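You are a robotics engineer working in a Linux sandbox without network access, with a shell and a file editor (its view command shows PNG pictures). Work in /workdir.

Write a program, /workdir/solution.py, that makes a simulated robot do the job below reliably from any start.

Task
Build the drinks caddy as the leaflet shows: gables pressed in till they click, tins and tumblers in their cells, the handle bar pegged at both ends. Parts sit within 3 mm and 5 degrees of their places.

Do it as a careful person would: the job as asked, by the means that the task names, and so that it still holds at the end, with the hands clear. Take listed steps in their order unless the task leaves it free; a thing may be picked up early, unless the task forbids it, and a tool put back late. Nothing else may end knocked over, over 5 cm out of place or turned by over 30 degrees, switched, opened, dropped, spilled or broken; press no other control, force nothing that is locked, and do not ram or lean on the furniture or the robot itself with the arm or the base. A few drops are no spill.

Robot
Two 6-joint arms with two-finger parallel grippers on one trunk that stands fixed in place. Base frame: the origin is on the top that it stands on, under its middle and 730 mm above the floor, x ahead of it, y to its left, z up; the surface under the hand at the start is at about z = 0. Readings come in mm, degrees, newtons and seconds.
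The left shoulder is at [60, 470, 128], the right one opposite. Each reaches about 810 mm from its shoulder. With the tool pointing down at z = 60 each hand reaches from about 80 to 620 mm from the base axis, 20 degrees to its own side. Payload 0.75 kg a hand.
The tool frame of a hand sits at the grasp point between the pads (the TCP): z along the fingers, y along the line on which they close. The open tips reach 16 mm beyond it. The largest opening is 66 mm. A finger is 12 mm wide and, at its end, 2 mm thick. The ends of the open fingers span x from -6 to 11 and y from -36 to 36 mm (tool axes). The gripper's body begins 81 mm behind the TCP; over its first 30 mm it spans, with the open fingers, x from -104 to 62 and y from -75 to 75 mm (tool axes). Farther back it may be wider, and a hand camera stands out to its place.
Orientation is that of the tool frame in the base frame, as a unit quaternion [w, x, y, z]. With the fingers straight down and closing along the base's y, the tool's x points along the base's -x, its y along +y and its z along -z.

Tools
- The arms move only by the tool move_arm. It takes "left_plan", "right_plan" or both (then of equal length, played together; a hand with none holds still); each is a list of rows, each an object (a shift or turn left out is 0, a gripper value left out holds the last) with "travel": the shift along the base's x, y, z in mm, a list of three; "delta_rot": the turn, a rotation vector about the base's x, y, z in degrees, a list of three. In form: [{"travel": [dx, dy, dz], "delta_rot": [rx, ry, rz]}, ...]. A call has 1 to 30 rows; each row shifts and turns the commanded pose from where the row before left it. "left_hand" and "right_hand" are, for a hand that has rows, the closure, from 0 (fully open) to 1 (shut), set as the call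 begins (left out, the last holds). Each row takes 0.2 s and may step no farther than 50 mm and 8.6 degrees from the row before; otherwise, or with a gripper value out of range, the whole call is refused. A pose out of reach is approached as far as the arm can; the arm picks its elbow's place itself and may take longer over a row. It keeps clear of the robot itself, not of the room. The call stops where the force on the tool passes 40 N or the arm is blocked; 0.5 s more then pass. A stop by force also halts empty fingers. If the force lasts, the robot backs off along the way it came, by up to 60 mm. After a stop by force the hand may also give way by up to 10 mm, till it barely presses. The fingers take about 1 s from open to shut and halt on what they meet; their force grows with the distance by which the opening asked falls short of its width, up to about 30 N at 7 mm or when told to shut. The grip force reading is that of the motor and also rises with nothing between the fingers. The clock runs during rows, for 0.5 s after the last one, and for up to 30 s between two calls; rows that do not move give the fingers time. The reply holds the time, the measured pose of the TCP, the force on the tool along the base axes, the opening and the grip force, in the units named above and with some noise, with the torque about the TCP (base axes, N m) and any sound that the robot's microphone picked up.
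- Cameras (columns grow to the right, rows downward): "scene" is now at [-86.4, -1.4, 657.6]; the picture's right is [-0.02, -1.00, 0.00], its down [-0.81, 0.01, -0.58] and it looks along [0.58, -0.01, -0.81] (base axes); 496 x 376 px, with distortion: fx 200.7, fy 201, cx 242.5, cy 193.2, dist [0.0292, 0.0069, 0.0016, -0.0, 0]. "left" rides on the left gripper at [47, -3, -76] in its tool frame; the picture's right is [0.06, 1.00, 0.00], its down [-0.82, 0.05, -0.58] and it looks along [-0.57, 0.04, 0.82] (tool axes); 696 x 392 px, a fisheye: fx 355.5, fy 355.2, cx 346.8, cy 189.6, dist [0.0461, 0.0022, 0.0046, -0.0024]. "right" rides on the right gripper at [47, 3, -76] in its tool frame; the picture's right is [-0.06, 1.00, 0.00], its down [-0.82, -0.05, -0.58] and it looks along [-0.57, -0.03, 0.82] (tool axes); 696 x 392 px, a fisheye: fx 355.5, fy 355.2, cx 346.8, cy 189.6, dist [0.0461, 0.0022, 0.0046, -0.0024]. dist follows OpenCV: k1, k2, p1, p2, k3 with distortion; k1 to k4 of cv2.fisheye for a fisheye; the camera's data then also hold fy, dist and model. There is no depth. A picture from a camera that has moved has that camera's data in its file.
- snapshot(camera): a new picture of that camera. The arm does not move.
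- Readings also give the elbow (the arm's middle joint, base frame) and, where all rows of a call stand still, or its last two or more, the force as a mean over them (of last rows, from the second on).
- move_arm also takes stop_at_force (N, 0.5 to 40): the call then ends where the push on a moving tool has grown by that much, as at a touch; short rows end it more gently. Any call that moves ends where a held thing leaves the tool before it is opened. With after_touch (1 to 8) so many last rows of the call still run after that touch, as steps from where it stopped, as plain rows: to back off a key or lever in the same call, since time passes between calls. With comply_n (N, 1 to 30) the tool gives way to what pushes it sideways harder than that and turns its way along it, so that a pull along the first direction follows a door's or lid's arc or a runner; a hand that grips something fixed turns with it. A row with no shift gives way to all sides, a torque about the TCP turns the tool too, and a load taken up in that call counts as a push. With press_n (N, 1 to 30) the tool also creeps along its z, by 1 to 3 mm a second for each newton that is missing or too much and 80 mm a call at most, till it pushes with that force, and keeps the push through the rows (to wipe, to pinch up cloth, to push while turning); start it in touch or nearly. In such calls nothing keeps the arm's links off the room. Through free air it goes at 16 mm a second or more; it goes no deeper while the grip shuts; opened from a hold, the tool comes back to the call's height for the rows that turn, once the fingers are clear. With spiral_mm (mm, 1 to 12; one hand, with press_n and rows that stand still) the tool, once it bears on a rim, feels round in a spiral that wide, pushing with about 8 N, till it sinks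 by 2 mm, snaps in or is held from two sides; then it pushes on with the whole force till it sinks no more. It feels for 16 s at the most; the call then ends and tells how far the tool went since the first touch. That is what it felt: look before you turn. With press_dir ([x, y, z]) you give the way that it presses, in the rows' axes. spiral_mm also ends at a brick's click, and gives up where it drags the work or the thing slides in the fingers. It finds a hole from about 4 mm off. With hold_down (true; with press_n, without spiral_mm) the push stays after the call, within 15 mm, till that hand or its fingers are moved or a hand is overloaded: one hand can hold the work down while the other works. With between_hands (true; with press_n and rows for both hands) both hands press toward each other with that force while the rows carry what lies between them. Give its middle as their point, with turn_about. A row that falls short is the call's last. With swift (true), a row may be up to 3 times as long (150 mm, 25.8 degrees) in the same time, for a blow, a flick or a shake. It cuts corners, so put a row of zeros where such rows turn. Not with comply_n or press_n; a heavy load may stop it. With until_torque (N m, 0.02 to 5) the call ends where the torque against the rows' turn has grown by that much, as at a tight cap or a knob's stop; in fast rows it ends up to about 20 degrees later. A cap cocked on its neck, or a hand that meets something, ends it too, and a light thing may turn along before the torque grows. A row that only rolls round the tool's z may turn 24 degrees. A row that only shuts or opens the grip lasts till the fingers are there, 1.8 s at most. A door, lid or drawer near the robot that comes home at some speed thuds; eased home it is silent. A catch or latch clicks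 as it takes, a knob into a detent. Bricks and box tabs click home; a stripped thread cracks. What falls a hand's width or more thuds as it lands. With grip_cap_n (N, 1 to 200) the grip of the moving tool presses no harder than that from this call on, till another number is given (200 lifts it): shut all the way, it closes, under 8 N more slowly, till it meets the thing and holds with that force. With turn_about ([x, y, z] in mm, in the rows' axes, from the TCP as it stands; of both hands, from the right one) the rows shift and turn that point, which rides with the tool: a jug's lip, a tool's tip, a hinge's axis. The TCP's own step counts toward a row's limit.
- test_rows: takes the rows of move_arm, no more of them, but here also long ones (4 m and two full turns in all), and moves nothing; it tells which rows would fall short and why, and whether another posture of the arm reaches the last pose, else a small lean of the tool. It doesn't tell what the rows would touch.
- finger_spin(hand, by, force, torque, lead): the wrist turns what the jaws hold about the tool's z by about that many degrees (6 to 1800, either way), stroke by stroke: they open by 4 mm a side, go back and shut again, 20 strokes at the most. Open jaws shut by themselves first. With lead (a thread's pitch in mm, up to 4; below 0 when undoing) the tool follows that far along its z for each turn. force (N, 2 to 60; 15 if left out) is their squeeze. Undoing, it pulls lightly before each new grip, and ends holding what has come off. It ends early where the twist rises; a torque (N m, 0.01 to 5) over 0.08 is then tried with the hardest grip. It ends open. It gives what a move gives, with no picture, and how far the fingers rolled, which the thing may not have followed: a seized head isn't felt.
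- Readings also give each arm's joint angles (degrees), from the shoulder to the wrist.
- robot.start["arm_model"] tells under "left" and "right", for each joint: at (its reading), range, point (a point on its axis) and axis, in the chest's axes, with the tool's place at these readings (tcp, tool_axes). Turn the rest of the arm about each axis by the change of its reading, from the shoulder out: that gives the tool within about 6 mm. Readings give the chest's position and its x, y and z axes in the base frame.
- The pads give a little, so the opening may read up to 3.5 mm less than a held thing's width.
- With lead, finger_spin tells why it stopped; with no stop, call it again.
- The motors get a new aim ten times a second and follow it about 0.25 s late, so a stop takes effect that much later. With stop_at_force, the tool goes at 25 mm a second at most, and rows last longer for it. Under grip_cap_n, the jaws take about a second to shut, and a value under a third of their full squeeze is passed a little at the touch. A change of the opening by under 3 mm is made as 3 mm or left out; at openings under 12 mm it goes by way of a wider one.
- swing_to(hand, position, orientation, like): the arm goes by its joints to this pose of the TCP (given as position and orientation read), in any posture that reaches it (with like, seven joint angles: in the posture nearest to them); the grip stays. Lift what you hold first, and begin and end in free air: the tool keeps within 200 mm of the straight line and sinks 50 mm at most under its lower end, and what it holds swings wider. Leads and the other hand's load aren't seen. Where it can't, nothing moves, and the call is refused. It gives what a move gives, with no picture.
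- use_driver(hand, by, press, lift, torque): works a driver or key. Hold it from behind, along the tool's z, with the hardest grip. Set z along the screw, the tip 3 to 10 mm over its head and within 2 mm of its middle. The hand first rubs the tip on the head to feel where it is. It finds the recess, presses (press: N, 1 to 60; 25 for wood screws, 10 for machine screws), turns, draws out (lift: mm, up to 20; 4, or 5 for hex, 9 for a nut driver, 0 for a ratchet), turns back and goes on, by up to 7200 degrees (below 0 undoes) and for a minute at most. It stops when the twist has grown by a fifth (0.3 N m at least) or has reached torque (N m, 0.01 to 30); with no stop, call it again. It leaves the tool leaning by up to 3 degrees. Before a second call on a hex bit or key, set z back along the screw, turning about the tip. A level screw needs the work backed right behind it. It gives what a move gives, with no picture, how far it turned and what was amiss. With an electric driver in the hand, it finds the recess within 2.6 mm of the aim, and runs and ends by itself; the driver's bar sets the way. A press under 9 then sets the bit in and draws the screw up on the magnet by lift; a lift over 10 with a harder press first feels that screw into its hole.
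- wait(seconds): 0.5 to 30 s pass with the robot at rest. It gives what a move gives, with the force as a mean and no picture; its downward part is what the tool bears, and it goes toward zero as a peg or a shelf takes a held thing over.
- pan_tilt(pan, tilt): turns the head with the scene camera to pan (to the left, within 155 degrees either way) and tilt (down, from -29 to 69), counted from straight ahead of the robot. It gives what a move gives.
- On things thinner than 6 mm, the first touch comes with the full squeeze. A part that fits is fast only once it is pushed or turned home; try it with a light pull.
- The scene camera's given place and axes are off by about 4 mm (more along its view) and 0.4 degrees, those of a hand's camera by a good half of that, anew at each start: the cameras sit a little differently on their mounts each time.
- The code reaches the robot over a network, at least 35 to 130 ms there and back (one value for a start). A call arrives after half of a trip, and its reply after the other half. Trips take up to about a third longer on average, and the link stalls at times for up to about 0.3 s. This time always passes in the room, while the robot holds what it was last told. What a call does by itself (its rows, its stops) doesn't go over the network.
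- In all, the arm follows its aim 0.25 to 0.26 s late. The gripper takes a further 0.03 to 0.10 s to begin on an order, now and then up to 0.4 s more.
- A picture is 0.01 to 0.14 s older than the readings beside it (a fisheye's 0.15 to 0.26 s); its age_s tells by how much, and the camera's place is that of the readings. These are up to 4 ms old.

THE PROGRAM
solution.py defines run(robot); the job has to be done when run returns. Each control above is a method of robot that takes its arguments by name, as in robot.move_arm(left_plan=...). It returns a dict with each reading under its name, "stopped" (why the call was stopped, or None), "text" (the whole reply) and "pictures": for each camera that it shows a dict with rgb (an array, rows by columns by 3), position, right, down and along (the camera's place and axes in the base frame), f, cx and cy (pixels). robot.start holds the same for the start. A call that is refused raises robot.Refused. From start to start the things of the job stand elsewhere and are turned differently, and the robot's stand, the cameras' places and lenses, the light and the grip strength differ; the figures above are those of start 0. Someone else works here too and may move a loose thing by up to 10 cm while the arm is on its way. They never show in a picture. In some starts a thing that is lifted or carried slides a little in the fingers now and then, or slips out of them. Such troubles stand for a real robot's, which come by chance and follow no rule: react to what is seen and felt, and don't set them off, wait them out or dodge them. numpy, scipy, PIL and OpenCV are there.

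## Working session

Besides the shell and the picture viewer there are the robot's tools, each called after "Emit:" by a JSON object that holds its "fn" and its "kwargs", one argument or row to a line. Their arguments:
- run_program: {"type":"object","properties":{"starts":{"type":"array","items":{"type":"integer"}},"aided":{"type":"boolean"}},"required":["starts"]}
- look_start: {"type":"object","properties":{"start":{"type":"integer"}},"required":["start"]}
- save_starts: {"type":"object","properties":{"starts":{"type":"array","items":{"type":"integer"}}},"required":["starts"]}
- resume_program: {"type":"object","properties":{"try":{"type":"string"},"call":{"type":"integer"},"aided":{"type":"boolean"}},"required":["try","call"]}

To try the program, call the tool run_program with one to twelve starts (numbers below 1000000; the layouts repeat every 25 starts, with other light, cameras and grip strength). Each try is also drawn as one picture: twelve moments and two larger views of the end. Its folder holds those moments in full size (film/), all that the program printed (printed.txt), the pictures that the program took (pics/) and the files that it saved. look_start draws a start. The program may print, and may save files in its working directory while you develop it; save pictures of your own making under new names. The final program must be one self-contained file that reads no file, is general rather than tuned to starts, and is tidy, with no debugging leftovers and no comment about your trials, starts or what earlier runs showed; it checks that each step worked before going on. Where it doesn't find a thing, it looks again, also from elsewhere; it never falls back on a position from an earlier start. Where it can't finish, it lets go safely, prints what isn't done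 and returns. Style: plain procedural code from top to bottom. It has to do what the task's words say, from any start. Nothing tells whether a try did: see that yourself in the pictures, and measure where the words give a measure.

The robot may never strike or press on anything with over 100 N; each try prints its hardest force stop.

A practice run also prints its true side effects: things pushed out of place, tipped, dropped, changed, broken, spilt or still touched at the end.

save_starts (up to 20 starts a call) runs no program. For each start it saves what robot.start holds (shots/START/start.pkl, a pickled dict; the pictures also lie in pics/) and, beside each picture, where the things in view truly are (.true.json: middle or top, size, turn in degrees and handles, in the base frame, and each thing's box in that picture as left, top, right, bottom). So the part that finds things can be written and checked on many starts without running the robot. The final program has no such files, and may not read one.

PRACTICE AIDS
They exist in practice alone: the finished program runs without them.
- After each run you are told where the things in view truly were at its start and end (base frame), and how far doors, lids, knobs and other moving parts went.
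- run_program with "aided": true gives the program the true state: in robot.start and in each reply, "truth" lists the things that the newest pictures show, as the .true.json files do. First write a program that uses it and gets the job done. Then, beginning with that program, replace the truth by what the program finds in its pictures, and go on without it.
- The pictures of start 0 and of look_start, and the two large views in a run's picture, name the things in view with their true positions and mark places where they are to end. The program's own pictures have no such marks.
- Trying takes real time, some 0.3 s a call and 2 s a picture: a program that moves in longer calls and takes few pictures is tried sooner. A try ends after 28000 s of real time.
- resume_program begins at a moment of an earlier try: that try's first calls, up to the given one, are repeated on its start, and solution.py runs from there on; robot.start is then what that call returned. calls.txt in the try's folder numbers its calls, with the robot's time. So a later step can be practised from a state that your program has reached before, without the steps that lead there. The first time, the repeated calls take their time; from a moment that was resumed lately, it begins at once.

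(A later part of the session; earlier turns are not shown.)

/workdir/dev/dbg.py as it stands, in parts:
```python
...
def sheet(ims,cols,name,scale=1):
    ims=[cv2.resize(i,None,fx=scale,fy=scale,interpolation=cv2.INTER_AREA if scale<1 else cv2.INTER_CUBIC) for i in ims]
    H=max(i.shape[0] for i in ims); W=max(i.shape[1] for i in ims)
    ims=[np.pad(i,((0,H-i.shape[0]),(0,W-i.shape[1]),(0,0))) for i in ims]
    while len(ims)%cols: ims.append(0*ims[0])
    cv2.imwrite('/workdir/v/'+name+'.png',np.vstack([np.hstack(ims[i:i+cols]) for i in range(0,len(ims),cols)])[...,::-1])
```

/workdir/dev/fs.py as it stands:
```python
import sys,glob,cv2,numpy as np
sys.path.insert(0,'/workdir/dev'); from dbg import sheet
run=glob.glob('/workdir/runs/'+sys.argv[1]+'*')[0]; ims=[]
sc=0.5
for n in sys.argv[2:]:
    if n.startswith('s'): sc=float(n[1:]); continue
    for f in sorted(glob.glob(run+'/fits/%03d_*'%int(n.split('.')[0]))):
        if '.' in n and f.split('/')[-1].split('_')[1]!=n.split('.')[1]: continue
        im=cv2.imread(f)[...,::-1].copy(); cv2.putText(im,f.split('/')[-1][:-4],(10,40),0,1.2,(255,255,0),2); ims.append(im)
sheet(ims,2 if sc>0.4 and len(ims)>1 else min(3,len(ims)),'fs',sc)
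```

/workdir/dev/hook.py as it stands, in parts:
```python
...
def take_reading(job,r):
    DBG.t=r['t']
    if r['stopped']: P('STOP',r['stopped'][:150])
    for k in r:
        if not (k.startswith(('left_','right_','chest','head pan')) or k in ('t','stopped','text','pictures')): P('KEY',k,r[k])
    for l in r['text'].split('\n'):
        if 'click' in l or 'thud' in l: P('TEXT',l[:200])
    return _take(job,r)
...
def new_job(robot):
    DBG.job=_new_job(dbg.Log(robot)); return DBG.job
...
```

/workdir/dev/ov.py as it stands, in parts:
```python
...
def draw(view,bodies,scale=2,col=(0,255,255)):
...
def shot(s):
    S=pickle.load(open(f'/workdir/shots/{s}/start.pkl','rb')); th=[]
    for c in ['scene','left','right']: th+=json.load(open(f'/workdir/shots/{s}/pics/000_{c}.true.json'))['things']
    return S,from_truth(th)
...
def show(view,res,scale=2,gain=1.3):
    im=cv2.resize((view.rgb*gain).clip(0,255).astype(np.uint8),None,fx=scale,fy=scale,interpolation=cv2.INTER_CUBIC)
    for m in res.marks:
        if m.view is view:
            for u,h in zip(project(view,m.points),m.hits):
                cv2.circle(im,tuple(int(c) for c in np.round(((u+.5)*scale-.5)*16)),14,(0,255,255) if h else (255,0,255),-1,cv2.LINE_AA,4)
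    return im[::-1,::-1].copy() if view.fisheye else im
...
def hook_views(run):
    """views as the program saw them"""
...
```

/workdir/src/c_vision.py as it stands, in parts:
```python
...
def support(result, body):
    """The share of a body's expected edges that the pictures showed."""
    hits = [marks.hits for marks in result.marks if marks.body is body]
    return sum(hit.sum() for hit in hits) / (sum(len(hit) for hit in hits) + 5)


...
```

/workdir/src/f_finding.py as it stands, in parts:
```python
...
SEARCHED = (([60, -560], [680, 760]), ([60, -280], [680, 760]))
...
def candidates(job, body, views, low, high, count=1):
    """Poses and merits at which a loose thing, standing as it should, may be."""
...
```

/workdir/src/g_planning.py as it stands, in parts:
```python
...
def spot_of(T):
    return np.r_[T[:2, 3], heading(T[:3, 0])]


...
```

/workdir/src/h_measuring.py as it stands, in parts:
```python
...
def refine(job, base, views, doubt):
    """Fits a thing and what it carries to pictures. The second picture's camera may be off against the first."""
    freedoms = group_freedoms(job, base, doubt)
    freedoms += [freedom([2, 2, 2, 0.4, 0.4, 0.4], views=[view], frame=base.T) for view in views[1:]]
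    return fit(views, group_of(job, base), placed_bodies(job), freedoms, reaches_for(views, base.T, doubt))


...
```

Emit:
{"fn": "run_program", "kwargs": {
  "starts": [26,40,44,25]
}}

```text
start 26: the program ran to its end; ended at 182 s after 103 calls; force stops 0; side effects: caddy divider1 is still touched; picture: runs/021_start26/film.png
truly, at the start (base frame, mm): caddy floor middle [256.0, 7.0, 6.0], turned -158.0 degrees; divider middle [228.0, 238.0, 41.0], turned -102.0 degrees; side rail middle [126.0, -258.0, 35.0], turned -92.0 degrees; handle peg middle [381.0, -292.0, 26.0], turned 34.0 degrees; divider middle [219.0, 194.0, 41.0], turned -102.0 degrees; side rail middle [171.0, -259.0, 35.0], turned -92.0 degrees; handle peg middle [265.0, -292.0, 40.0], turned 88.0 degrees; middle rail middle [216.0, -260.0, 35.0], turned -92.0 degrees; handle bar middle [452.0, -31.0, 8.0], turned -99.0 degrees; orange powder tin middle [462.0, 298.0, 44.0], turned 59.0 degrees; steel tumbler middle [401.0, -212.0, 42.0], turned 91.0 degrees; lemon powder tin middle [403.0, 210.0, 44.0], turned -41.0 degrees; steel tumbler middle [445.0, -287.0, 42.0], turned 0.0 degrees; berry powder tin middle [350.0, 415.0, 44.0], turned 18.0 degrees; steel tumbler middle [539.0, -355.0, 42.0], turned -4.0 degrees; gable middle [246.0, 326.0, 89.0], turned -102.0 degrees
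truly, at the end (base frame, mm): caddy floor middle [256.0, 7.0, 6.0], turned -158.0 degrees; divider middle [228.0, 238.0, 41.0], turned -102.0 degrees; side rail middle [126.0, -258.0, 35.0], turned -92.0 degrees; handle peg middle [381.0, -292.0, 26.0], turned 34.0 degrees; divider middle [220.0, 11.0, 43.0], turned -159.0 degrees; side rail middle [171.0, -259.0, 35.0], turned -92.0 degrees; handle peg middle [265.0, -292.0, 40.0], turned 88.0 degrees; middle rail middle [216.0, -260.0, 35.0], turned -92.0 degrees; handle bar middle [452.0, -31.0, 8.0], turned -99.0 degrees; orange powder tin middle [462.0, 298.0, 44.0], turned 59.0 degrees; steel tumbler middle [401.0, -212.0, 42.0], turned 91.0 degrees; lemon powder tin middle [403.0, 210.0, 44.0], turned -41.0 degrees; steel tumbler middle [445.0, -287.0, 42.0], turned 0.0 degrees; berry powder tin middle [350.0, 415.0, 44.0], turned 18.0 degrees; steel tumbler middle [539.0, -355.0, 42.0], turned -4.0 degrees; gable middle [246.0, 326.0, 89.0], turned -102.0 degrees

start 40: the program ran to its end; ended at 331 s after 171 calls; force stops 0; side effects: none; picture: runs/021_start40/film.png
truly, at the start (base frame, mm): caddy floor middle [224.0, 25.0, 6.0], turned -4.0 degrees; divider middle [252.0, 248.0, 41.0], turned -110.0 degrees; side rail middle [152.0, -266.0, 35.0], turned -74.0 degrees; handle peg middle [278.0, -199.0, 40.0], turned 106.0 degrees; divider middle [237.0, 205.0, 41.0], turned -110.0 degrees; side rail middle [195.0, -254.0, 35.0], turned -74.0 degrees; handle peg middle [295.0, -257.0, 40.0], turned 106.0 degrees; middle rail middle [239.0, -241.0, 35.0], turned -74.0 degrees; handle bar middle [485.0, 25.0, 8.0], turned -86.0 degrees; orange powder tin middle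 [496.0, 292.0, 44.0], turned 3.0 degrees; steel tumbler middle [408.0, -73.0, 42.0], turned -168.0 degrees; lemon powder tin middle [404.0, 159.0, 44.0], turned 118.0 degrees; steel tumbler middle [435.0, -210.0, 42.0], turned -94.0 degrees; berry powder tin middle [453.0, 408.0, 44.0], turned -135.0 degrees; steel tumbler middle [567.0, -328.0, 42.0], turned -70.0 degrees; gable middle [283.0, 332.0, 89.0], turned -110.0 degrees
truly, at the end (base frame, mm): caddy floor middle [210.0, 21.0, 6.0], turned 59.0 degrees; divider middle [227.0, 49.0, 32.0], turned 59.0 degrees; side rail middle [152.0, -266.0, 35.0], turned -74.0 degrees; handle peg middle [278.0, -199.0, 40.0], turned 106.0 degrees; divider middle [192.0, -7.0, 32.0], turned -121.0 degrees; side rail middle [195.0, -254.0, 35.0], turned -74.0 degrees; handle peg middle [295.0, -257.0, 40.0], turned 106.0 degrees; middle rail middle [239.0, -241.0, 35.0], turned -74.0 degrees; handle bar middle [485.0, 25.0, 8.0], turned -86.0 degrees; orange powder tin middle [496.0, 292.0, 44.0], turned 3.0 degrees; steel tumbler middle [408.0, -73.0, 42.0], turned -168.0 degrees; lemon powder tin middle [404.0, 159.0, 44.0], turned 118.0 degrees; steel tumbler middle [435.0, -210.0, 42.0], turned -94.0 degrees; berry powder tin middle [453.0, 408.0, 44.0], turned -135.0 degrees; steel tumbler middle [567.0, -328.0, 42.0], turned -70.0 degrees; gable middle [261.0, 106.0, 80.0], turned -121.0 degrees

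start 44: the program ran to its end; ended at 427 s after 218 calls; force stops 0; side effects: caddy spine is still touched; picture: runs/021_start44/film.png
truly, at the start (base frame, mm): caddy floor middle [223.0, 91.0, 6.0], turned -117.0 degrees; divider middle [247.0, 356.0, 41.0], turned -113.0 degrees; side rail middle [160.0, -257.0, 35.0], turned -64.0 degrees; handle peg middle [375.0, -21.0, 26.0], turned 157.0 degrees; divider middle [229.0, 315.0, 41.0], turned -113.0 degrees; side rail middle [201.0, -238.0, 35.0], turned -64.0 degrees; handle peg middle [299.0, -223.0, 40.0], turned 116.0 degrees; middle rail middle [241.0, -218.0, 35.0], turned -64.0 degrees; handle bar middle [429.0, 72.0, 8.0], turned -99.0 degrees; orange powder tin middle [481.0, 380.0, 44.0], turned 4.0 degrees; steel tumbler middle [451.0, -98.0, 42.0], turned 88.0 degrees; lemon powder tin middle [458.0, 282.0, 44.0], turned -149.0 degrees; steel tumbler middle [431.0, -201.0, 42.0], turned 98.0 degrees; berry powder tin middle [432.0, 468.0, 44.0], turned -78.0 degrees; steel tumbler middle [513.0, -249.0, 42.0], turned -105.0 degrees; gable middle [282.0, 439.0, 89.0], turned -113.0 degrees
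truly, at the end (base frame, mm): caddy floor middle [208.0, 44.0, 6.0], turned -120.0 degrees; divider middle [192.0, 15.0, 32.0], turned 60.0 degrees; side rail middle [160.0, -258.0, 35.0], turned -64.0 degrees; handle peg middle [375.0, -21.0, 26.0], turned 157.0 degrees; divider middle [225.0, 72.0, 32.0], turned -120.0 degrees; side rail middle [200.0, -238.0, 35.0], turned -64.0 degrees; handle peg middle [299.0, -223.0, 40.0], turned 116.0 degrees; middle rail middle [240.0, -218.0, 81.0], turned -64.0 degrees; handle bar middle [429.0, 72.0, 8.0], turned -99.0 degrees; orange powder tin middle [481.0, 380.0, 44.0], turned 4.0 degrees; steel tumbler middle [451.0, -98.0, 42.0], turned 88.0 degrees; lemon powder tin middle [458.0, 282.0, 44.0], turned -149.0 degrees; steel tumbler middle [431.0, -201.0, 42.0], turned 98.0 degrees; berry powder tin middle [432.0, 468.0, 44.0], turned -78.0 degrees; steel tumbler middle [513.0, -249.0, 42.0], turned -105.0 degrees; gable middle [258.0, 130.0, 80.0], turned -120.0 degrees

start 25: the program crashed; ended at 86 s after 37 calls; force stops 0; side effects: none; picture: runs/021_start25/film.png
truly, at the start (base frame, mm): caddy floor middle [196.0, 36.0, 6.0], turned 177.0 degrees; divider middle [141.0, 242.0, 41.0], turned -99.0 degrees; side rail middle [155.0, -209.0, 35.0], turned -92.0 degrees; handle peg middle [270.0, -195.0, 18.0], turned -3.0 degrees; divider middle [134.0, 197.0, 41.0], turned -99.0 degrees; side rail middle [200.0, -210.0, 35.0], turned -92.0 degrees; handle peg middle [315.0, -269.0, 26.0], turned -180.0 degrees; middle rail middle [245.0, -211.0, 35.0], turned -92.0 degrees; handle bar middle [425.0, -28.0, 8.0], turned -117.0 degrees; orange powder tin middle [554.0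, 280.0, 44.0], turned -34.0 degrees; steel tumbler middle [448.0, -196.0, 42.0], turned -24.0 degrees; lemon powder tin middle [416.0, 171.0, 44.0], turned -154.0 degrees; steel tumbler middle [453.0, -287.0, 42.0], turned 87.0 degrees; berry powder tin middle [312.0, 287.0, 44.0], turned -35.0 degrees; steel tumbler middle [358.0, -410.0, 42.0], turned 135.0 degrees; gable middle [156.0, 330.0, 89.0], turned -99.0 degrees
truly, at the end (base frame, mm): caddy floor middle [196.0, 36.0, 6.0], turned 177.0 degrees; divider middle [141.0, 242.0, 41.0], turned -99.0 degrees; side rail middle [155.0, -209.0, 35.0], turned -92.0 degrees; handle peg middle [270.0, -195.0, 18.0], turned -3.0 degrees; divider middle [134.0, 197.0, 41.0], turned -99.0 degrees; side rail middle [200.0, -210.0, 35.0], turned -92.0 degrees; handle peg middle [315.0, -269.0, 26.0], turned -180.0 degrees; middle rail middle [245.0, -211.0, 35.0], turned -92.0 degrees; handle bar middle [425.0, -28.0, 8.0], turned -117.0 degrees; orange powder tin middle [554.0, 280.0, 44.0], turned -34.0 degrees; steel tumbler middle [448.0, -196.0, 42.0], turned -24.0 degrees; lemon powder tin middle [416.0, 171.0, 44.0], turned -154.0 degrees; steel tumbler middle [453.0, -287.0, 42.0], turned 87.0 degrees; berry powder tin middle [312.0, 287.0, 44.0], turned -35.0 degrees; steel tumbler middle [358.0, -410.0, 42.0], turned 135.0 degrees; gable middle [156.0, 330.0, 89.0], turned -99.0 degrees
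Traceback (most recent call last):
  File "solution.py", line 2003, in run
    job=start_job(robot)
  File "solution.py", line 1984, in start_job
    calibrate(job); job.margin=15
    ~~~~~~~~~^^^^^
  File "solution.py", line 1128, in calibrate
    raise Trouble(f"the {arm.hand} camera does not see the caddy's floor")
<run_path>.Trouble: the left camera does not see the caddy's floor
```

```bash
cd /workdir && for s in 26 40; do echo "#### $s"; sed -n '/checkpoint/,$p' runs/021_start$s/log.txt | sed -e 's/  */ /g' | cut -c1-200 | tail -n 62; done
```

```text
#### 26
[76 152] held moved [-0. 0. -0.2 0.1 -0.4 0. ] floor [ 0.2 0.1 -0.1 0.1 -0. -0. ]
[77 154] KEY left joints allow a turn about the tool's z of [170.0, -170.0]
[77 154] at 15.5 [ 0.7 0.1 16.8 -0.1 -0. 0.1] [ 3.7 -11.4 -1.1]
[78 156] KEY left joints allow a turn about the tool's z of [170.0, -170.0]
[78 156] at 13 [-0.5 -0.1 13.6 0.1 -0.1 -0.1] [-1. 0.9 -0.8]
[79 158] KEY left joints allow a turn about the tool's z of [170.0, -170.0]
[79 158] at 5 [-0.3 -0.3 11.7 0. -0.3 -0.1] [ 0. -0.6 17.8]
[80 158] KEY left joints allow a turn about the tool's z of [170.0, -170.0]
[80 158] at 19 [-0.2 -0.1 18.8 -0. 0.3 -0. ] [-2.1 1.4 -4.5]
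[82 158] fit 33 measure_hold floor 0.89 divider 0.30 maxerr 0.4
[82 158] held moved [-0. 0. 0.1 0. -0.6 -0.1] floor [-0.2 -0.2 0.1 0. -0. 0. ]
[83 160] KEY left joints allow a turn about the tool's z of [170.0, -170.0]
[83 160] at 15.5 [-0.4 -0.2 15.2 -0.1 0.2 0.1] [ 4.4 -12.7 -1.7]
[84 161] KEY left joints allow a turn about the tool's z of [170.0, -170.0]
[84 161] at 13 [-0.5 -0.1 11.9 -0.1 -0.2 0. ] [ 3.8 -11.5 1.3]
[85 163] KEY left joints allow a turn about the tool's z of [170.0, -170.0]
[85 163] at 5 [ 0.7 0.1 11.3 -0. -0.6 0.1] [-3.2 7.1 9.6]
[86 164] KEY left joints allow a turn about the tool's z of [170.0, -170.0]
[86 164] at 19 [-0.1 0. 18.2 0. 0.1 -0.1] [ 0.2 1.2 -4.9]
[88 164] fit 34 measure_hold floor 0.90 divider 0.30 maxerr 0.6
[88 164] held moved [-0.2 -0.1 0.4 0.1 -0.2 0.1] floor [-0.6 0.2 -0.6 0. 0. -0. ]
[89 166] KEY left joints allow a turn about the tool's z of [170.0, -170.0]
[89 166] at 15.5 [ 0.3 -0.3 15.2 -0. -0.1 -0.1] [ 5. -11.8 -2. ]
[90 167] KEY left joints allow a turn about the tool's z of [170.0, -170.0]
[90 167] at 13 [-0.2 -0.5 14.1 -0. -0.1 -0.1] [ 1.9 -3.5 0.6]
[91 169] KEY left joints allow a turn about the tool's z of [170.0, -170.0]
[91 169] at 5 [ 0.7 0.3 11.5 0.2 -0.5 -0.1] [-1.1 1.4 11.8]
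[92 170] KEY left joints allow a turn about the tool's z of [170.0, -170.0]
[92 170] at 19 [-0. -0. 18.9 0. 0.1 -0. ] [-3.3 7. -1.9]
[94 170] fit 35 measure_hold floor 0.87 divider 0.31 maxerr 0.5
[94 170] held moved [-0. -0.1 -0.2 0. -0.3 0. ] floor [ 0.5 0.2 0.2 -0. 0.1 -0. ]
[95 172] KEY left joints allow a turn about the tool's z of [170.0, -170.0]
[95 172] at 15.5 [-0.5 0.7 14.9 0.1 0.2 -0. ] [ 1. -3.1 1.1]
[96 173] KEY left joints allow a turn about the tool's z of [170.0, -170.0]
[96 173] at 13 [-0.5 -0.2 12.6 -0.1 -0. 0.1] [ 0.5 -1.8 2.4]
[97 174] KEY left joints allow a turn about the tool's z of [170.0, -170.0]
[97 174] at 5 [ 1.1 -0.3 11.1 -0.1 -0.6 -0.2] [-0.8 -1.5 13.2]
[98 176] KEY left joints allow a turn about the tool's z of [170.0, -170.0]
[98 176] at 19 [ 0.9 -0.4 19.5 0.1 -0.2 -0.2] [ 1.7 -2.7 -5.3]
[100 176] fit 36 measure_hold floor 0.86 divider 0.32 maxerr 0.8
[100 176] held moved [ 0. 0.2 -0.7 -0.2 -0.8 -0.5] floor [-0. -0.6 0.5 0. -0.1 0. ]
[101 178] KEY left joints allow a turn about the tool's z of [170.0, -170.0]
[101 178] at 15.5 [-0.3 0.1 17. 0.2 0.1 0.3] [ 3. -10.2 -2.2]
[102 180] KEY left joints allow a turn about the tool's z of [170.0, -170.0]
[102 180] at 13 [-0.3 0.4 12.1 -0.1 -0.1 0. ] [ 0.1 -0.5 4.2]
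[103 182] KEY left joints allow a turn about the tool's z of [170.0, -170.0]
[103 182] at 5 [ 0.7 0.2 11.2 -0.1 -0.5 0.1] [ 1.6 -0.8 17.4]
[103 182] Traceback (most recent call last):
 File "solution.py", line 2015, in run
 P('====',kind); put_in(job,kind)
 ~~~~~~^^^^^^^^^^
 File "solution.py", line 1920, in put_in
 set_in(job, arm, seat @ place.turn)
 ~~~~~~^^^^^^^^^^^^^^^^^^^^^^^^^^^^^
 File "solution.py", line 1837, in set_in
 pass_gate(job, arm, seat, gate)
 ~~~~~~~~~^^^^^^^^^^^^^^^^^^^^^^
 File "solution.py", line 1819, in pass_gate
 raise Trouble(f"the {arm.holds.kind} does not go in")
<run_path>.Trouble: the divider does not go in

[103 182] checkpoint 103
#### 40
[151 296] held moved [-0.5 -0.1 -0.8 0. 0.4 -0.1] floor [-0.4 -0.3 1.1 0.3 -0.2 0.2]
[152 298] KEY left joints allow a turn about the tool's z of [220.0, -120.0]
[152 298] at 19 [-0.4 0.7 17.4 0.1 0. 0.1] [ 1.3 -3.3 3.9]
[154 298] fit 48 measure_hold floor 0.82 divider 0.06 divider 0.67 gable 0.76 gable 0.83 maxerr 0.8
[154 298] held moved [-0.1 -0. 0.3 -0.1 -0.2 -0. ] floor [-0. -0. -0.5 0.1 -0.1 -0.1]
[155 299] KEY left joints allow a turn about the tool's z of [220.0, -120.0]
[155 299] at 15.5 [-0.5 0.7 13. 0.2 0.1 0.1] [ 2.3 -10.2 3.4]
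[156 300] KEY left joints allow a turn about the tool's z of [220.0, -120.0]
[156 300] at 13 [-0.3 0.3 11.5 0.1 0.1 -0. ] [ 3.6 -16.2 3.6]
[157 302] KEY left joints allow a turn about the tool's z of [220.0, -120.0]
[157 302] at 5 [-0.6 0.6 4.2 0.1 0.1 0. ] [ 3.9 -20.6 2.5]
[158 304] KEY left joints allow a turn about the tool's z of [220.0, -120.0]
[158 304] at -1.5 [ 0.1 -0.1 1.7 -0.1 -0.1 0. ] [ 3.2 -19.2 3.7]
[159 306] KEY left joints allow a turn about the tool's z of [220.0, -120.0]
[159 306] bear [-0. -0. -6.] [-0.9 0.8 1.8 -0.1 -0. 0. ] [-0.6 5.2 -2.9]
[160 309] KEY left joints allow a turn about the tool's z of [220.0, -120.0]
[160 309] bear [ -0. -0. -12.] [-1.8 1.6 1.5 -0.1 0.1 -0. ] [-0.1 0.1 1.2]
[161 311] KEY left joints allow a turn about the tool's z of [220.0, -120.0]
[161 311] bear [ -0. -0. -18.] [-2. 2.1 1.3 -0.2 0. -0. ] [ 2.5 -14.7 16.3]
[162 314] KEY left joints allow a turn about the tool's z of [220.0, -120.0]
[162 314] bear [ -0. -0. -24.] [-3.2 3.7 1.3 -0. 0.2 -0. ] [-0.9 8.8 11.1]
[163 317] KEY left joints allow a turn about the tool's z of [220.0, -120.0]
[163 317] bear [ -0. -0. -30.] [-2.8 3.8 1. -0.3 0.1 -0. ] [ 4.5 -16.3 26.5]
[164 319] KEY left joints allow a turn about the tool's z of [220.0, -120.0]
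[164 319] bear [0. 0. 0.] [-3.5 3.4 3.4 -0.5 0.2 -0.1] [-1.7 4.6 -5.7]
[166 319] fit 49 measure_hold floor 0.73 divider 0.03 divider 0.65 gable 0.71 gable 0.81 maxerr 1.4
[166 319] held moved [ 0.1 -0.3 -0.3 0.9 1. -0.1] floor [ 0.2 2.1 -0.1 -0. 0. -0.5]
[167 322] KEY left joints allow a turn about the tool's z of [220.0, -120.0]
[168 324] KEY left joints allow a turn about the tool's z of [220.0, -120.0]
[169 324] fit 50 refine floor 0.65 divider 0.01 divider 0.68 gable 0.73 gable 0.75 maxerr 1.1
[169 324] after [('gab', array([-0.2, -0.2, 3.4])), ('gab', array([-0. , -1.1, -0.5]))] [210.48 21.85 59.17]
[169 324] checkpoint 169
[169 324] ==== middle rail
[170 331] KEY right joints allow a turn about the tool's z of [210.0, -130.0]
[171 331] fit 51 refine rail rack 0.40 middle rail 0.84 side rail 0.87 side rail 0.68 maxerr 1.4
[171 331] Traceback (most recent call last):
 File "solution.py", line 2015, in run
 P('====',kind); put_in(job,kind)
 ~~~~~~^^^^^^^^^^
 File "solution.py", line 1912, in put_in
 take(job, plan)
 ~~~~^^^^^^^^^^^
 File "solution.py", line 1738, in take
 reach(job, arm, part.T @ plan.turn @ plan.grip @ pose(-50 * UP))
 ~~~~~^^^^^^^^^^^^^^^^^^^^^^^^^^^^^^^^^^^^^^^^^^^^^^^^^^^^^^^^^^^
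 File "solution.py", line 1012, in reach
 make_way(job, arm, [target])
 ~~~~~~~~^^^^^^^^^^^^^^^^^^^^
 File "solution.py", line 1007, in make_way
 park(job, other)
 ~~~~^^^^^^^^^^^^
 File "solution.py", line 947, in park
 travel(job, arm, home)
 ~~~~~~^^^^^^^^^^^^^^^^
 File "solution.py", line 938, in travel
 if follow(job, arm, route(job, arm, goal, job.margin), 2, **options)["stopped"]:
 ~~~~~^^^^^^^^^^^^^^^^^^^^^^^^^^^^
 File "solution.py", line 930, in route
 raise NoWay(f"the {hand} arm finds no free way")
<run_path>.NoWay: the left arm finds no free way

[171 331] checkpoint 171
```

```bash
cd /workdir && sed -e 's/  */ /g' runs/021_start25/log.txt | cut -c1-400 | head -40; tail -n 14 runs/021_start44/log.txt | cut -c1-200; grep -h -E "bear|TEXT|KEY|pegs" runs/021_start44/log.txt | sed -e 's/  */ /g'
```

```text
[1 5] KEY left joints allow a turn about the tool's z of [170.0, -170.0]
[2 8] KEY right joints allow a turn about the tool's z of [170.0, -170.0]
[11 16] walls [740. 590. 880.] [('floor', array([169., 80.])), ('plate rack', array([149., 264.])), ('rail rack', array([ 246., -205.])), ('bar', array([421., -31.])), ('orange tin', array([548., 276.])), ('lemon tin', array([413., 171.])), ('berry tin', array([313., 284.])), ('tumbler', array([ 354., -400.])), ('tumbler', array([ 449., -279.])), ('tumbler', array([ 443., -189.])), ('peg', None), 
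[12 28] KEY left joints allow a turn about the tool's z of [120.0, -220.0]
[13 28] fit 1 sight_fingertips finger 0.52 finger 0.50 maxerr 0.7
[13 28] fit 2 sight_floor floor 0.38 maxerr 1.8
[14 34] KEY left joints allow a turn about the tool's z of [220.0, -120.0]
[15 38] KEY left joints allow a turn about the tool's z of [280.0, -60.0]
[16 38] fit 3 sight_fingertips finger 0.48 finger 0.45 maxerr 0.8
[16 38] fit 4 sight_floor floor 0.37 maxerr 1.6
[17 46] KEY left joints allow a turn about the tool's z of [330.0, -20.0]
[18 46] fit 5 sight_fingertips finger 0.57 finger 0.61 maxerr 0.7
[18 46] fit 6 sight_floor floor 0.18 maxerr 1.3
[19 51] KEY left joints allow a turn about the tool's z of [180.0, -160.0]
[20 55] KEY left joints allow a turn about the tool's z of [70.0, -270.0]
[21 55] fit 7 sight_fingertips finger 0.56 finger 0.49 maxerr 0.7
[21 55] fit 8 sight_floor floor 0.30 maxerr 0.7
[22 59] KEY left joints allow a turn about the tool's z of [40.0, -300.0]
[23 59] fit 9 sight_fingertips finger 0.43 finger 0.45 maxerr 0.7
[23 59] fit 10 sight_floor floor 0.23 maxerr 2.3
[24 63] KEY left joints allow a turn about the tool's z of [20.0, -320.0]
[25 63] fit 11 sight_fingertips finger 0.47 finger 0.46 maxerr 0.6
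[25 63] fit 12 sight_floor floor 0.15 maxerr 0.6
[26 66] KEY left joints allow a turn about the tool's z of [30.0, -310.0]
[27 66] fit 13 sight_fingertips finger 0.57 finger 0.60 maxerr 0.7
[27 66] fit 14 sight_floor floor 0.17 maxerr 0.7
[28 70] KEY left joints allow a turn about the tool's z of [60.0, -280.0]
[29 70] fit 15 sight_fingertips finger 0.45 finger 0.50 maxerr 0.7
[29 70] fit 16 sight_floor floor 0.24 maxerr 1.1
[30 73] KEY left joints allow a turn about the tool's z of [120.0, -220.0]
[31 73] fit 17 sight_fingertips finger 0.54 finger 0.62 maxerr 0.7
[31 73] fit 18 sight_floor floor 0.30 maxerr 2.1
[32 78] KEY left joints allow a turn about the tool's z of [200.0, -140.0]
[33 78] fit 19 sight_fingertips finger 0.63 finger 0.61 maxerr 0.7
[33 78] fit 20 sight_floor floor 0.27 maxerr 2.7
[34 83] KEY left joints allow a turn about the tool's z of [190.0, -150.0]
[35 83] fit 21 sight_fingertips finger 0.46 finger 0.49 maxerr 0.7
[35 83] fit 22 sight_floor floor 0.27 maxerr 2.5
[36 86] KEY left joints allow a turn about the tool's z of [150.0, -190.0]
[37 86] fit 23 sight_fingertips finger 0.62 finger 0.61 maxerr 0.7
  File "solution.py", line 1834, in set_in
    reach(job, arm, seated_tool(job, arm, seat, rules.gates[0] + rules.hover))
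    ~~~~~^^^^^^^^^^^^^^^^^^^^^^^^^^^^^^^^^^^^^^^^^^^^^^^^^^^^^^^^^^^^^^^^^^^^^
  File "solution.py", line 1017, in reach
    travel(job, arm, target, **options)
    ~~~~~~^^^^^^^^^^^^^^^^^^^^^^^^^^^^^
  File "solution.py", line 938, in travel
    if follow(job, arm, route(job, arm, goal, job.margin), 2, **options)["stopped"]:
                        ~~~~~^^^^^^^^^^^^^^^^^^^^^^^^^^^^
  File "solution.py", line 930, in route
    raise NoWay(f"the {hand} arm finds no free way")
<run_path>.NoWay: the right arm finds no free way

[218 427] checkpoint 218
[1 2] KEY left joints allow a turn about the tool's z of [170.0, -170.0]
[2 7] KEY right joints allow a turn about the tool's z of [170.0, -170.0]
[12 25] KEY left joints allow a turn about the tool's z of [130.0, -210.0]
[14 32] KEY left joints allow a turn about the tool's z of [270.0, -70.0]
[16 38] KEY left joints allow a turn about the tool's z of [320.0, -20.0]
[17 42] KEY left joints allow a turn about the tool's z of [330.0, -20.0]
[19 46] KEY left joints allow a turn about the tool's z of [290.0, -50.0]
[21 51] KEY left joints allow a turn about the tool's z of [190.0, -150.0]
[23 56] KEY left joints allow a turn about the tool's z of [80.0, -270.0]
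[25 60] KEY left joints allow a turn about the tool's z of [50.0, -300.0]
[27 66] KEY left joints allow a turn about the tool's z of [170.0, -170.0]
[28 70] KEY right joints allow a turn about the tool's z of [180.0, -160.0]
[30 74] KEY right joints allow a turn about the tool's z of [230.0, -110.0]
[32 78] KEY right joints allow a turn about the tool's z of [260.0, -80.0]
[34 82] KEY right joints allow a turn about the tool's z of [230.0, -110.0]
[36 85] KEY right joints allow a turn about the tool's z of [190.0, -160.0]
[38 88] KEY right joints allow a turn about the tool's z of [150.0, -190.0]
[40 90] KEY right joints allow a turn about the tool's z of [180.0, -160.0]
[42 94] KEY right joints allow a turn about the tool's z of [170.0, -180.0]
[43 98] KEY right joints allow a turn about the tool's z of [200.0, -140.0]
[45 102] KEY right joints allow a turn about the tool's z of [300.0, -40.0]
[46 102] pegs [(array([374., -29., 49.]), array([ 0.19, 0.39, -0.9 ])), (array([401., -66., 26.]), array([-0.52, -0.53, 0.68]))]
[47 108] KEY left joints allow a turn about the tool's z of [240.0, -100.0]
[49 111] KEY left joints allow a turn about the tool's z of [190.0, -150.0]
[51 113] KEY left joints allow a turn about the tool's z of [190.0, -150.0]
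[52 114] KEY left joints allow a turn about the tool's z of [190.0, -150.0]
[53 116] KEY left joints allow a turn about the tool's z of [190.0, -150.0]
[54 118] KEY left joints allow a turn about the tool's z of [190.0, -150.0]
[55 119] KEY left joints allow a turn about the tool's z of [190.0, -150.0]
[56 122] KEY left joints allow a turn about the tool's z of [190.0, -150.0]
[57 124] KEY left joints allow a turn about the tool's z of [210.0, -140.0]
[58 129] KEY right joints allow a turn about the tool's z of [250.0, -90.0]
[61 131] KEY left joints allow a turn about the tool's z of [210.0, -140.0]
[64 132] KEY left joints allow a turn about the tool's z of [210.0, -140.0]
[65 133] KEY left joints allow a turn about the tool's z of [210.0, -140.0]
[66 135] KEY left joints allow a turn about the tool's z of [210.0, -140.0]
[67 136] KEY left joints allow a turn about the tool's z of [210.0, -140.0]
[70 145] KEY right joints allow a turn about the tool's z of [170.0, -180.0]
[71 149] KEY left joints allow a turn about the tool's z of [210.0, -140.0]
[72 151] KEY left joints allow a turn about the tool's z of [210.0, -140.0]
[73 153] KEY left joints allow a turn about the tool's z of [210.0, -140.0]
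[75 156] KEY left joints allow a turn about the tool's z of [230.0, -110.0]
[77 161] KEY left joints allow a turn about the tool's z of [180.0, -170.0]
[79 162] KEY left joints allow a turn about the tool's z of [180.0, -170.0]
[80 164] KEY left joints allow a turn about the tool's z of [180.0, -170.0]
[81 166] KEY left joints allow a turn about the tool's z of [180.0, -170.0]
[82 168] KEY left joints allow a turn about the tool's z of [180.0, -170.0]
[83 169] KEY left joints allow a turn about the tool's z of [180.0, -170.0]
[84 171] KEY left joints allow a turn about the tool's z of [180.0, -170.0]
[85 176] KEY left joints allow a turn about the tool's z of [250.0, -90.0]
[86 180] KEY left joints allow a turn about the tool's z of [290.0, -50.0]
[87 185] KEY right joints allow a turn about the tool's z of [210.0, -130.0]
[90 187] KEY right joints allow a turn about the tool's z of [210.0, -130.0]
[93 189] KEY right joints allow a turn about the tool's z of [210.0, -130.0]
[94 190] KEY right joints allow a turn about the tool's z of [210.0, -130.0]
[95 192] KEY right joints allow a turn about the tool's z of [210.0, -130.0]
[96 194] KEY right joints allow a turn about the tool's z of [210.0, -130.0]
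[97 195] KEY right joints allow a turn about the tool's z of [210.0, -130.0]
[98 197] KEY right joints allow a turn about the tool's z of [210.0, -130.0]
[99 198] KEY left joints allow a turn about the tool's z of [290.0, -50.0]
[100 200] KEY left joints allow a turn about the tool's z of [290.0, -50.0]
[101 205] KEY left joints allow a turn about the tool's z of [230.0, -110.0]
[102 210] KEY left joints allow a turn about the tool's z of [170.0, -170.0]
[103 211] KEY right joints allow a turn about the tool's z of [210.0, -130.0]
[104 216] KEY left joints allow a turn about the tool's z of [260.0, -90.0]
[105 220] KEY left joints allow a turn about the tool's z of [300.0, -40.0]
[108 222] KEY left joints allow a turn about the tool's z of [300.0, -40.0]
[111 224] KEY left joints allow a turn about the tool's z of [300.0, -40.0]
[112 225] KEY left joints allow a turn about the tool's z of [300.0, -40.0]
[113 227] KEY left joints allow a turn about the tool's z of [300.0, -40.0]
[114 229] KEY left joints allow a turn about the tool's z of [300.0, -40.0]
[115 230] KEY left joints allow a turn about the tool's z of [300.0, -40.0]
[116 232] KEY left joints allow a turn about the tool's z of [300.0, -40.0]
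[117 233] KEY right joints allow a turn about the tool's z of [210.0, -130.0]
[118 235] KEY right joints allow a turn about the tool's z of [210.0, -130.0]
[119 242] KEY left joints allow a turn about the tool's z of [230.0, -120.0]
[120 247] KEY left joints allow a turn about the tool's z of [100.0, -240.0]
[121 253] KEY left joints allow a turn about the tool's z of [40.0, -300.0]
[122 258] KEY right joints allow a turn about the tool's z of [130.0, -220.0]
[125 260] KEY left joints allow a turn about the tool's z of [40.0, -300.0]
[128 262] KEY left joints allow a turn about the tool's z of [40.0, -300.0]
[129 264] KEY left joints allow a turn about the tool's z of [40.0, -300.0]
[130 266] KEY left joints allow a turn about the tool's z of [40.0, -300.0]
[131 268] KEY left joints allow a turn about the tool's z of [40.0, -300.0]
[134 270] KEY left joints allow a turn about the tool's z of [40.0, -300.0]
[135 272] KEY left joints allow a turn about the tool's z of [40.0, -300.0]
[137 277] KEY left joints allow a turn about the tool's z of [90.0, -250.0]
[138 281] KEY left joints allow a turn about the tool's z of [110.0, -230.0]
[140 284] KEY left joints allow a turn about the tool's z of [160.0, -190.0]
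[142 285] KEY left joints allow a turn about the tool's z of [160.0, -190.0]
[143 287] KEY left joints allow a turn about the tool's z of [160.0, -190.0]
[144 289] KEY left joints allow a turn about the tool's z of [160.0, -190.0]
[145 291] KEY left joints allow a turn about the tool's z of [160.0, -190.0]
[146 292] KEY left joints allow a turn about the tool's z of [160.0, -190.0]
[147 294] KEY left joints allow a turn about the tool's z of [160.0, -190.0]
[148 300] KEY left joints allow a turn about the tool's z of [200.0, -140.0]
[149 304] KEY right joints allow a turn about the tool's z of [100.0, -250.0]
[152 306] KEY left joints allow a turn about the tool's z of [200.0, -140.0]
[155 308] KEY left joints allow a turn about the tool's z of [200.0, -140.0]
[156 310] KEY left joints allow a turn about the tool's z of [200.0, -140.0]
[157 311] KEY left joints allow a turn about the tool's z of [200.0, -140.0]
[158 312] KEY left joints allow a turn about the tool's z of [200.0, -140.0]
[159 314] KEY left joints allow a turn about the tool's z of [200.0, -140.0]
[160 315] KEY left joints allow a turn about the tool's z of [200.0, -140.0]
[161 318] KEY left joints allow a turn about the tool's z of [200.0, -140.0]
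[161 318] KEY heard snap
[161 318] bear [-0. -0. -6.] [ 0.5 -0.4 0.6 -0.1 -0.2 -0.1] [-0.6 1.4 7.1]
[162 320] KEY left joints allow a turn about the tool's z of [200.0, -140.0]
[162 320] bear [ -0. -0. -12.] [ 0.6 -0.4 0.6 -0.1 -0.3 -0.1] [-1.1 2.7 15.3]
[163 323] KEY left joints allow a turn about the tool's z of [200.0, -140.0]
[163 323] bear [ -0. -0. -18.] [ 0.6 -0.5 0.6 -0.2 -0.3 -0.1] [ 0.4 -2.7 27.3]
[164 326] KEY left joints allow a turn about the tool's z of [200.0, -140.0]
[164 326] bear [ -0. -0. -24.] [ 0.9 -0.4 0. -0.2 -0.4 -0. ] [ 4.5 -7.2 31. ]
[165 328] KEY left joints allow a turn about the tool's z of [200.0, -140.0]
[165 328] bear [ -0. -0. -30.] [ 0.9 -0.4 -2.4 -0.3 -0.6 -0. ] [ 3.1 -3.4 29.8]
[166 331] KEY left joints allow a turn about the tool's z of [200.0, -140.0]
[166 331] bear [0. 0. 0.] [ 1. -0.6 -2.5 -0.4 -0.6 0. ] [ 1.1 -1.5 6.5]
[169 333] KEY left joints allow a turn about the tool's z of [200.0, -140.0]
[170 335] KEY left joints allow a turn about the tool's z of [200.0, -140.0]
[172 341] KEY left joints allow a turn about the tool's z of [120.0, -220.0]
[174 345] KEY left joints allow a turn about the tool's z of [170.0, -180.0]
[176 347] KEY left joints allow a turn about the tool's z of [170.0, -180.0]
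[177 349] KEY left joints allow a turn about the tool's z of [170.0, -170.0]
[178 350] KEY left joints allow a turn about the tool's z of [170.0, -170.0]
[179 352] KEY left joints allow a turn about the tool's z of [170.0, -170.0]
[180 354] KEY left joints allow a turn about the tool's z of [170.0, -170.0]
[181 356] KEY left joints allow a turn about the tool's z of [170.0, -170.0]
[182 361] KEY right joints allow a turn about the tool's z of [170.0, -180.0]
[183 365] KEY left joints allow a turn about the tool's z of [200.0, -140.0]
[184 368] KEY left joints allow a turn about the tool's z of [220.0, -120.0]
[185 372] KEY right joints allow a turn about the tool's z of [70.0, -280.0]
[188 374] KEY left joints allow a turn about the tool's z of [220.0, -120.0]
[191 376] KEY left joints allow a turn about the tool's z of [220.0, -120.0]
[192 377] KEY left joints allow a turn about the tool's z of [220.0, -120.0]
[193 378] KEY left joints allow a turn about the tool's z of [220.0, -120.0]
[194 380] KEY left joints allow a turn about the tool's z of [220.0, -120.0]
[195 382] KEY left joints allow a turn about the tool's z of [220.0, -120.0]
[196 384] KEY left joints allow a turn about the tool's z of [220.0, -120.0]
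[197 386] KEY left joints allow a turn about the tool's z of [220.0, -120.0]
[197 386] KEY heard snap
[197 386] bear [-0. -0. -6.] [ 1.4 -0.7 0.5 -0.2 -0.3 0.1] [ 0.8 -2. 14.2]
[198 389] KEY left joints allow a turn about the tool's z of [220.0, -120.0]
[198 389] bear [ -0. -0. -12.] [ 1.5 -0.8 0.5 -0.2 -0.4 0.1] [ 0.2 -4.2 22.3]
[199 391] KEY left joints allow a turn about the tool's z of [220.0, -120.0]
[199 391] bear [ -0. -0. -18.] [ 1.7 -0.9 0.4 -0.4 -0.6 0.1] [ 1.9 -10.7 30.6]
[200 394] KEY left joints allow a turn about the tool's z of [220.0, -120.0]
[200 394] bear [ -0. -0. -24.] [ 2.1 -0.9 -1.4 -0.4 -0.8 0.1] [ 0.7 -1. 29.6]
[201 397] KEY left joints allow a turn about the tool's z of [220.0, -120.0]
[201 397] bear [ -0. -0. -30.] [ 2.1 -0.6 -4.8 -0.4 -0.8 0.1] [ 0.7 -3.5 31.4]
[202 399] KEY left joints allow a turn about the tool's z of [220.0, -120.0]
[202 399] bear [0. 0. 0.] [ 2.2 -0.6 -4.9 -0.4 -0.9 0.1] [-0.3 1.3 5.7]
[205 401] KEY left joints allow a turn about the tool's z of [220.0, -120.0]
[206 403] KEY left joints allow a turn about the tool's z of [220.0, -120.0]
[208 409] KEY left joints allow a turn about the tool's z of [170.0, -170.0]
[209 414] KEY right joints allow a turn about the tool's z of [200.0, -140.0]
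[211 417] KEY right joints allow a turn about the tool's z of [230.0, -110.0]
[213 418] KEY right joints allow a turn about the tool's z of [230.0, -110.0]
[214 420] KEY right joints allow a turn about the tool's z of [230.0, -110.0]
[215 422] KEY right joints allow a turn about the tool's z of [230.0, -110.0]
[216 424] KEY right joints allow a turn about the tool's z of [230.0, -110.0]
[217 425] KEY right joints allow a turn about the tool's z of [230.0, -110.0]
[218 427] KEY right joints allow a turn about the tool's z of [230.0, -110.0]
```

```bash
cd /workdir && sed -i "s/k.startswith(('left_','right_','chest','head pan'))/k.startswith(('left','right','chest','head pan'))/" dev/hook.py && cat > lg <<'E'
#!/bin/bash
# lg RUN pattern-start [lines]
f=$(ls -d /workdir/runs/$1*|head -1)/log.txt
grep -v -E "joints allow|^ +[~^]+$" $f | sed -n "/$2/,\$p" | sed -e 's/  */ /g' -e 's/\.\([] ]\)/\1/g' -e 's/\[ /[/g' -e 's/array//g' | cut -c1-170 | head -n ${3:-30}
E
chmod +x lg; ./lg 021_start26 checkpoint 24; python dev/fs.py 021_start26 27 28 29 s0.45
```

```text
[42 99] checkpoint 42
[46 107] fit 19 refine peg 0.28 maxerr 0.2
[46 107] fit 20 refine peg 0.30 maxerr 0.3
[46 107] fit 21 refine peg 0.28 maxerr 0.7
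[46 107] fit 22 refine peg 0.27 maxerr 0.2
[46 107] fit 23 refine peg 0.27 maxerr 0.7
[46 107] fit 24 refine peg 0.22 maxerr 0.1
[46 107] fit 25 refine peg 0.24 maxerr 0.6
[46 107] fit 26 refine peg 0.26 maxerr 0.2
[46 107] pegs [None, None]
[46 107] ==== divider
[48 114] fit 27 refine plate rack 0.18 divider 0.51 divider 0.68 gable 0.12 gable 0.05 maxerr 0.8
[50 116] fit 28 refine plate rack 0.41 divider 0.67 divider 0.40 gable 0.00 gable 0.21 maxerr 0.8
[50 116] grasp divider left 6 [226.1 192.4 20.5] lean 2 tool [-0.01 -0.03 -1 ]
[55 124] got [-0.3 0 -0 0 0.1 0 ] 5.4
[61 138] fit 29 measure_hold floor 0.90 divider 0.37 maxerr 1.0
[61 138] held moved [-4.2 0.2 -1.5 -0.3 -0.2 -0.1] floor [-0.3 0.4 0.1 0 0 0.1]
[62 140] at 19 [0.7 -0.8 18.5 0.1 0.1 -0.4] [3.5 -11.8 -1.6]
[64 140] fit 30 measure_hold floor 0.88 divider 0.33 maxerr 0.3
[64 140] held moved [-0 -0 0.1 -0.1 0.1 0 ] floor [-0 -0.2 0.3 0 -0 -0.1]
[65 142] at 15.5 [0.2 -0.8 16.9 0 -0 -0.2] [3.8 -11.2 -0.1]
[66 143] at 13 [-0.1 -0.2 12.3 -0.3 -0.2 -0 ] [-1.6 4.7 1.1]
[67 145] at 5 [0.1 -0.1 11.2 0.2 -0.3 -0 ] [0.2 -0.7 15.8]
[68 146] at 19 [0.8 -0.5 20.1 -0 0.1 0 ] [1.7 -4.2 -3.3]
```

View /workdir/v/fs.png

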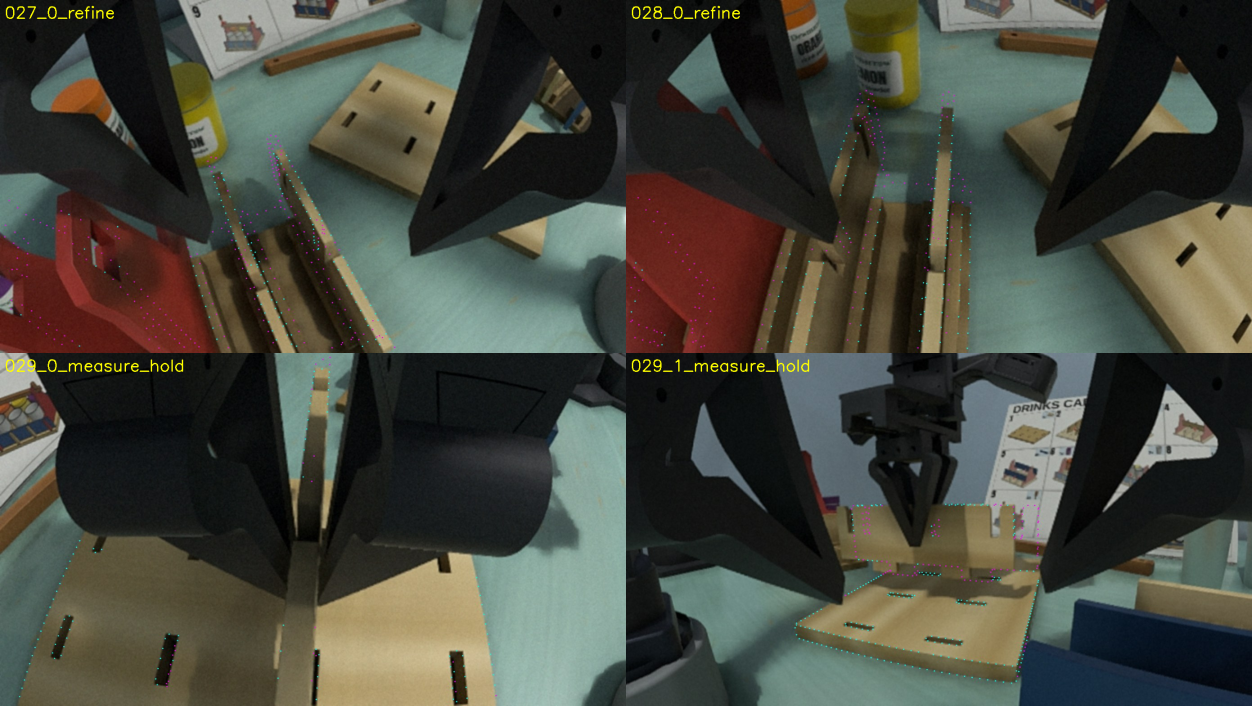

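```bash
cd /workdir && grep walls runs/021_start26/log.txt | cut -c1-300; cat > dev/t1.py <<'E'
exec(open('/workdir/dev/ov.py').read())
V=hook_views('runs/021_start26'); S,B=shot(26)
ims=[]
for v in V:
    if v.call in (48,50):
        ims.append(draw(v,[b for b in B if b.kind in('divider','gable','plate rack','floor','lemon tin')],2)); print(v.call,v.T[:3,3],[(k,T[:3,3].round()) for k,T in v.k['bodies'][1:7]])
sheet(ims,2,'t',0.5)
E
python dev/t1.py
```

```text
[11 15] walls [760. 600. 880.] [('floor', array([266.,   6.])), ('plate rack', array([243., 257.])), ('rail rack', array([ 227., -261.])), ('bar', array([464., -30.])), ('orange tin', array([470., 296.])), ('lemon tin', array([411., 208.])), ('berry tin', array([361., 413.])), ('tumbler', array([ 45
48 [162.18 246.77 235.68] [('plate rack', array([243., 257.,   0.])), ('rail rack', array([ 227., -261.,    0.])), ('divider', array([231., 190.,  21.])), ('divider', array([239., 234.,  21.])), ('gable', array([247., 279.,  21.])), ('gable', array([254., 323.,  21.]))]
50 [170.97 202.42 180.57] [('plate rack', array([242., 258.,  -1.])), ('rail rack', array([ 227., -261.,    0.])), ('divider', array([229., 192.,  20.])), ('divider', array([238., 236.,  20.])), ('gable', array([248., 280.,  20.])), ('gable', array([257., 324.,  20.]))]
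```

View /workdir/v/t.png

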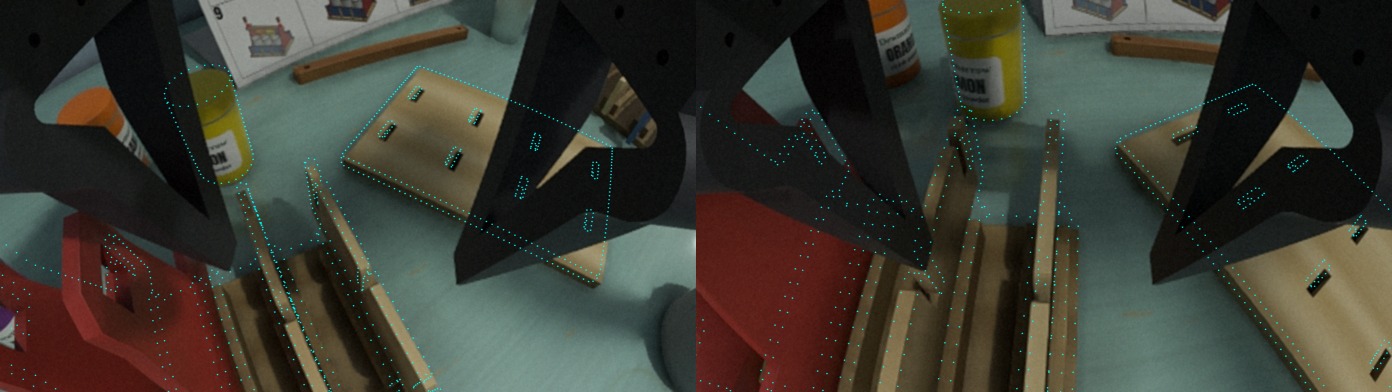

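```bash
cd /workdir && cat > dev/t1.py <<'E'
exec(open('/workdir/dev/ov.py').read())
import time
V=hook_views('runs/021_start25'); S,B=shot(25); job=new_job(Record(start=S)); v=V[2]
t=time.time(); C=candidates(job,job.floor,[v],*SEARCHED[0],count=4); print(time.time()-t)
ims=[]
for T,m in C:
    job.floor.T=T; a=spot_of(T); r=refine(job,job.floor,[v],8); print(a,m,spot_of(job.floor.T),support(r,job.floor))
    ims.append(show(v,r,3)[300:900,400:1100])
sheet(ims[:2],2,'t',0.8)
E
python dev/t1.py
```

```text
0.49901366233825684
[196.85  41.79   0.05] 0.2540812452634176 [199.9   39.89  -3.55] 0.8796992481203008
[ 322.42 -562.65 -179.4 ] 0.19797244385787935 [ 322.84 -558.94  179.74] 0.26582278481012656
[171.45 145.28 -91.62] 0.17410709370266308 [170.22 148.16 -91.35] 0.27741935483870966
[ 357.95 -209.61   -4.25] 0.13177147522514715 [ 354.37 -205.56   -2.54] 0.359375
```

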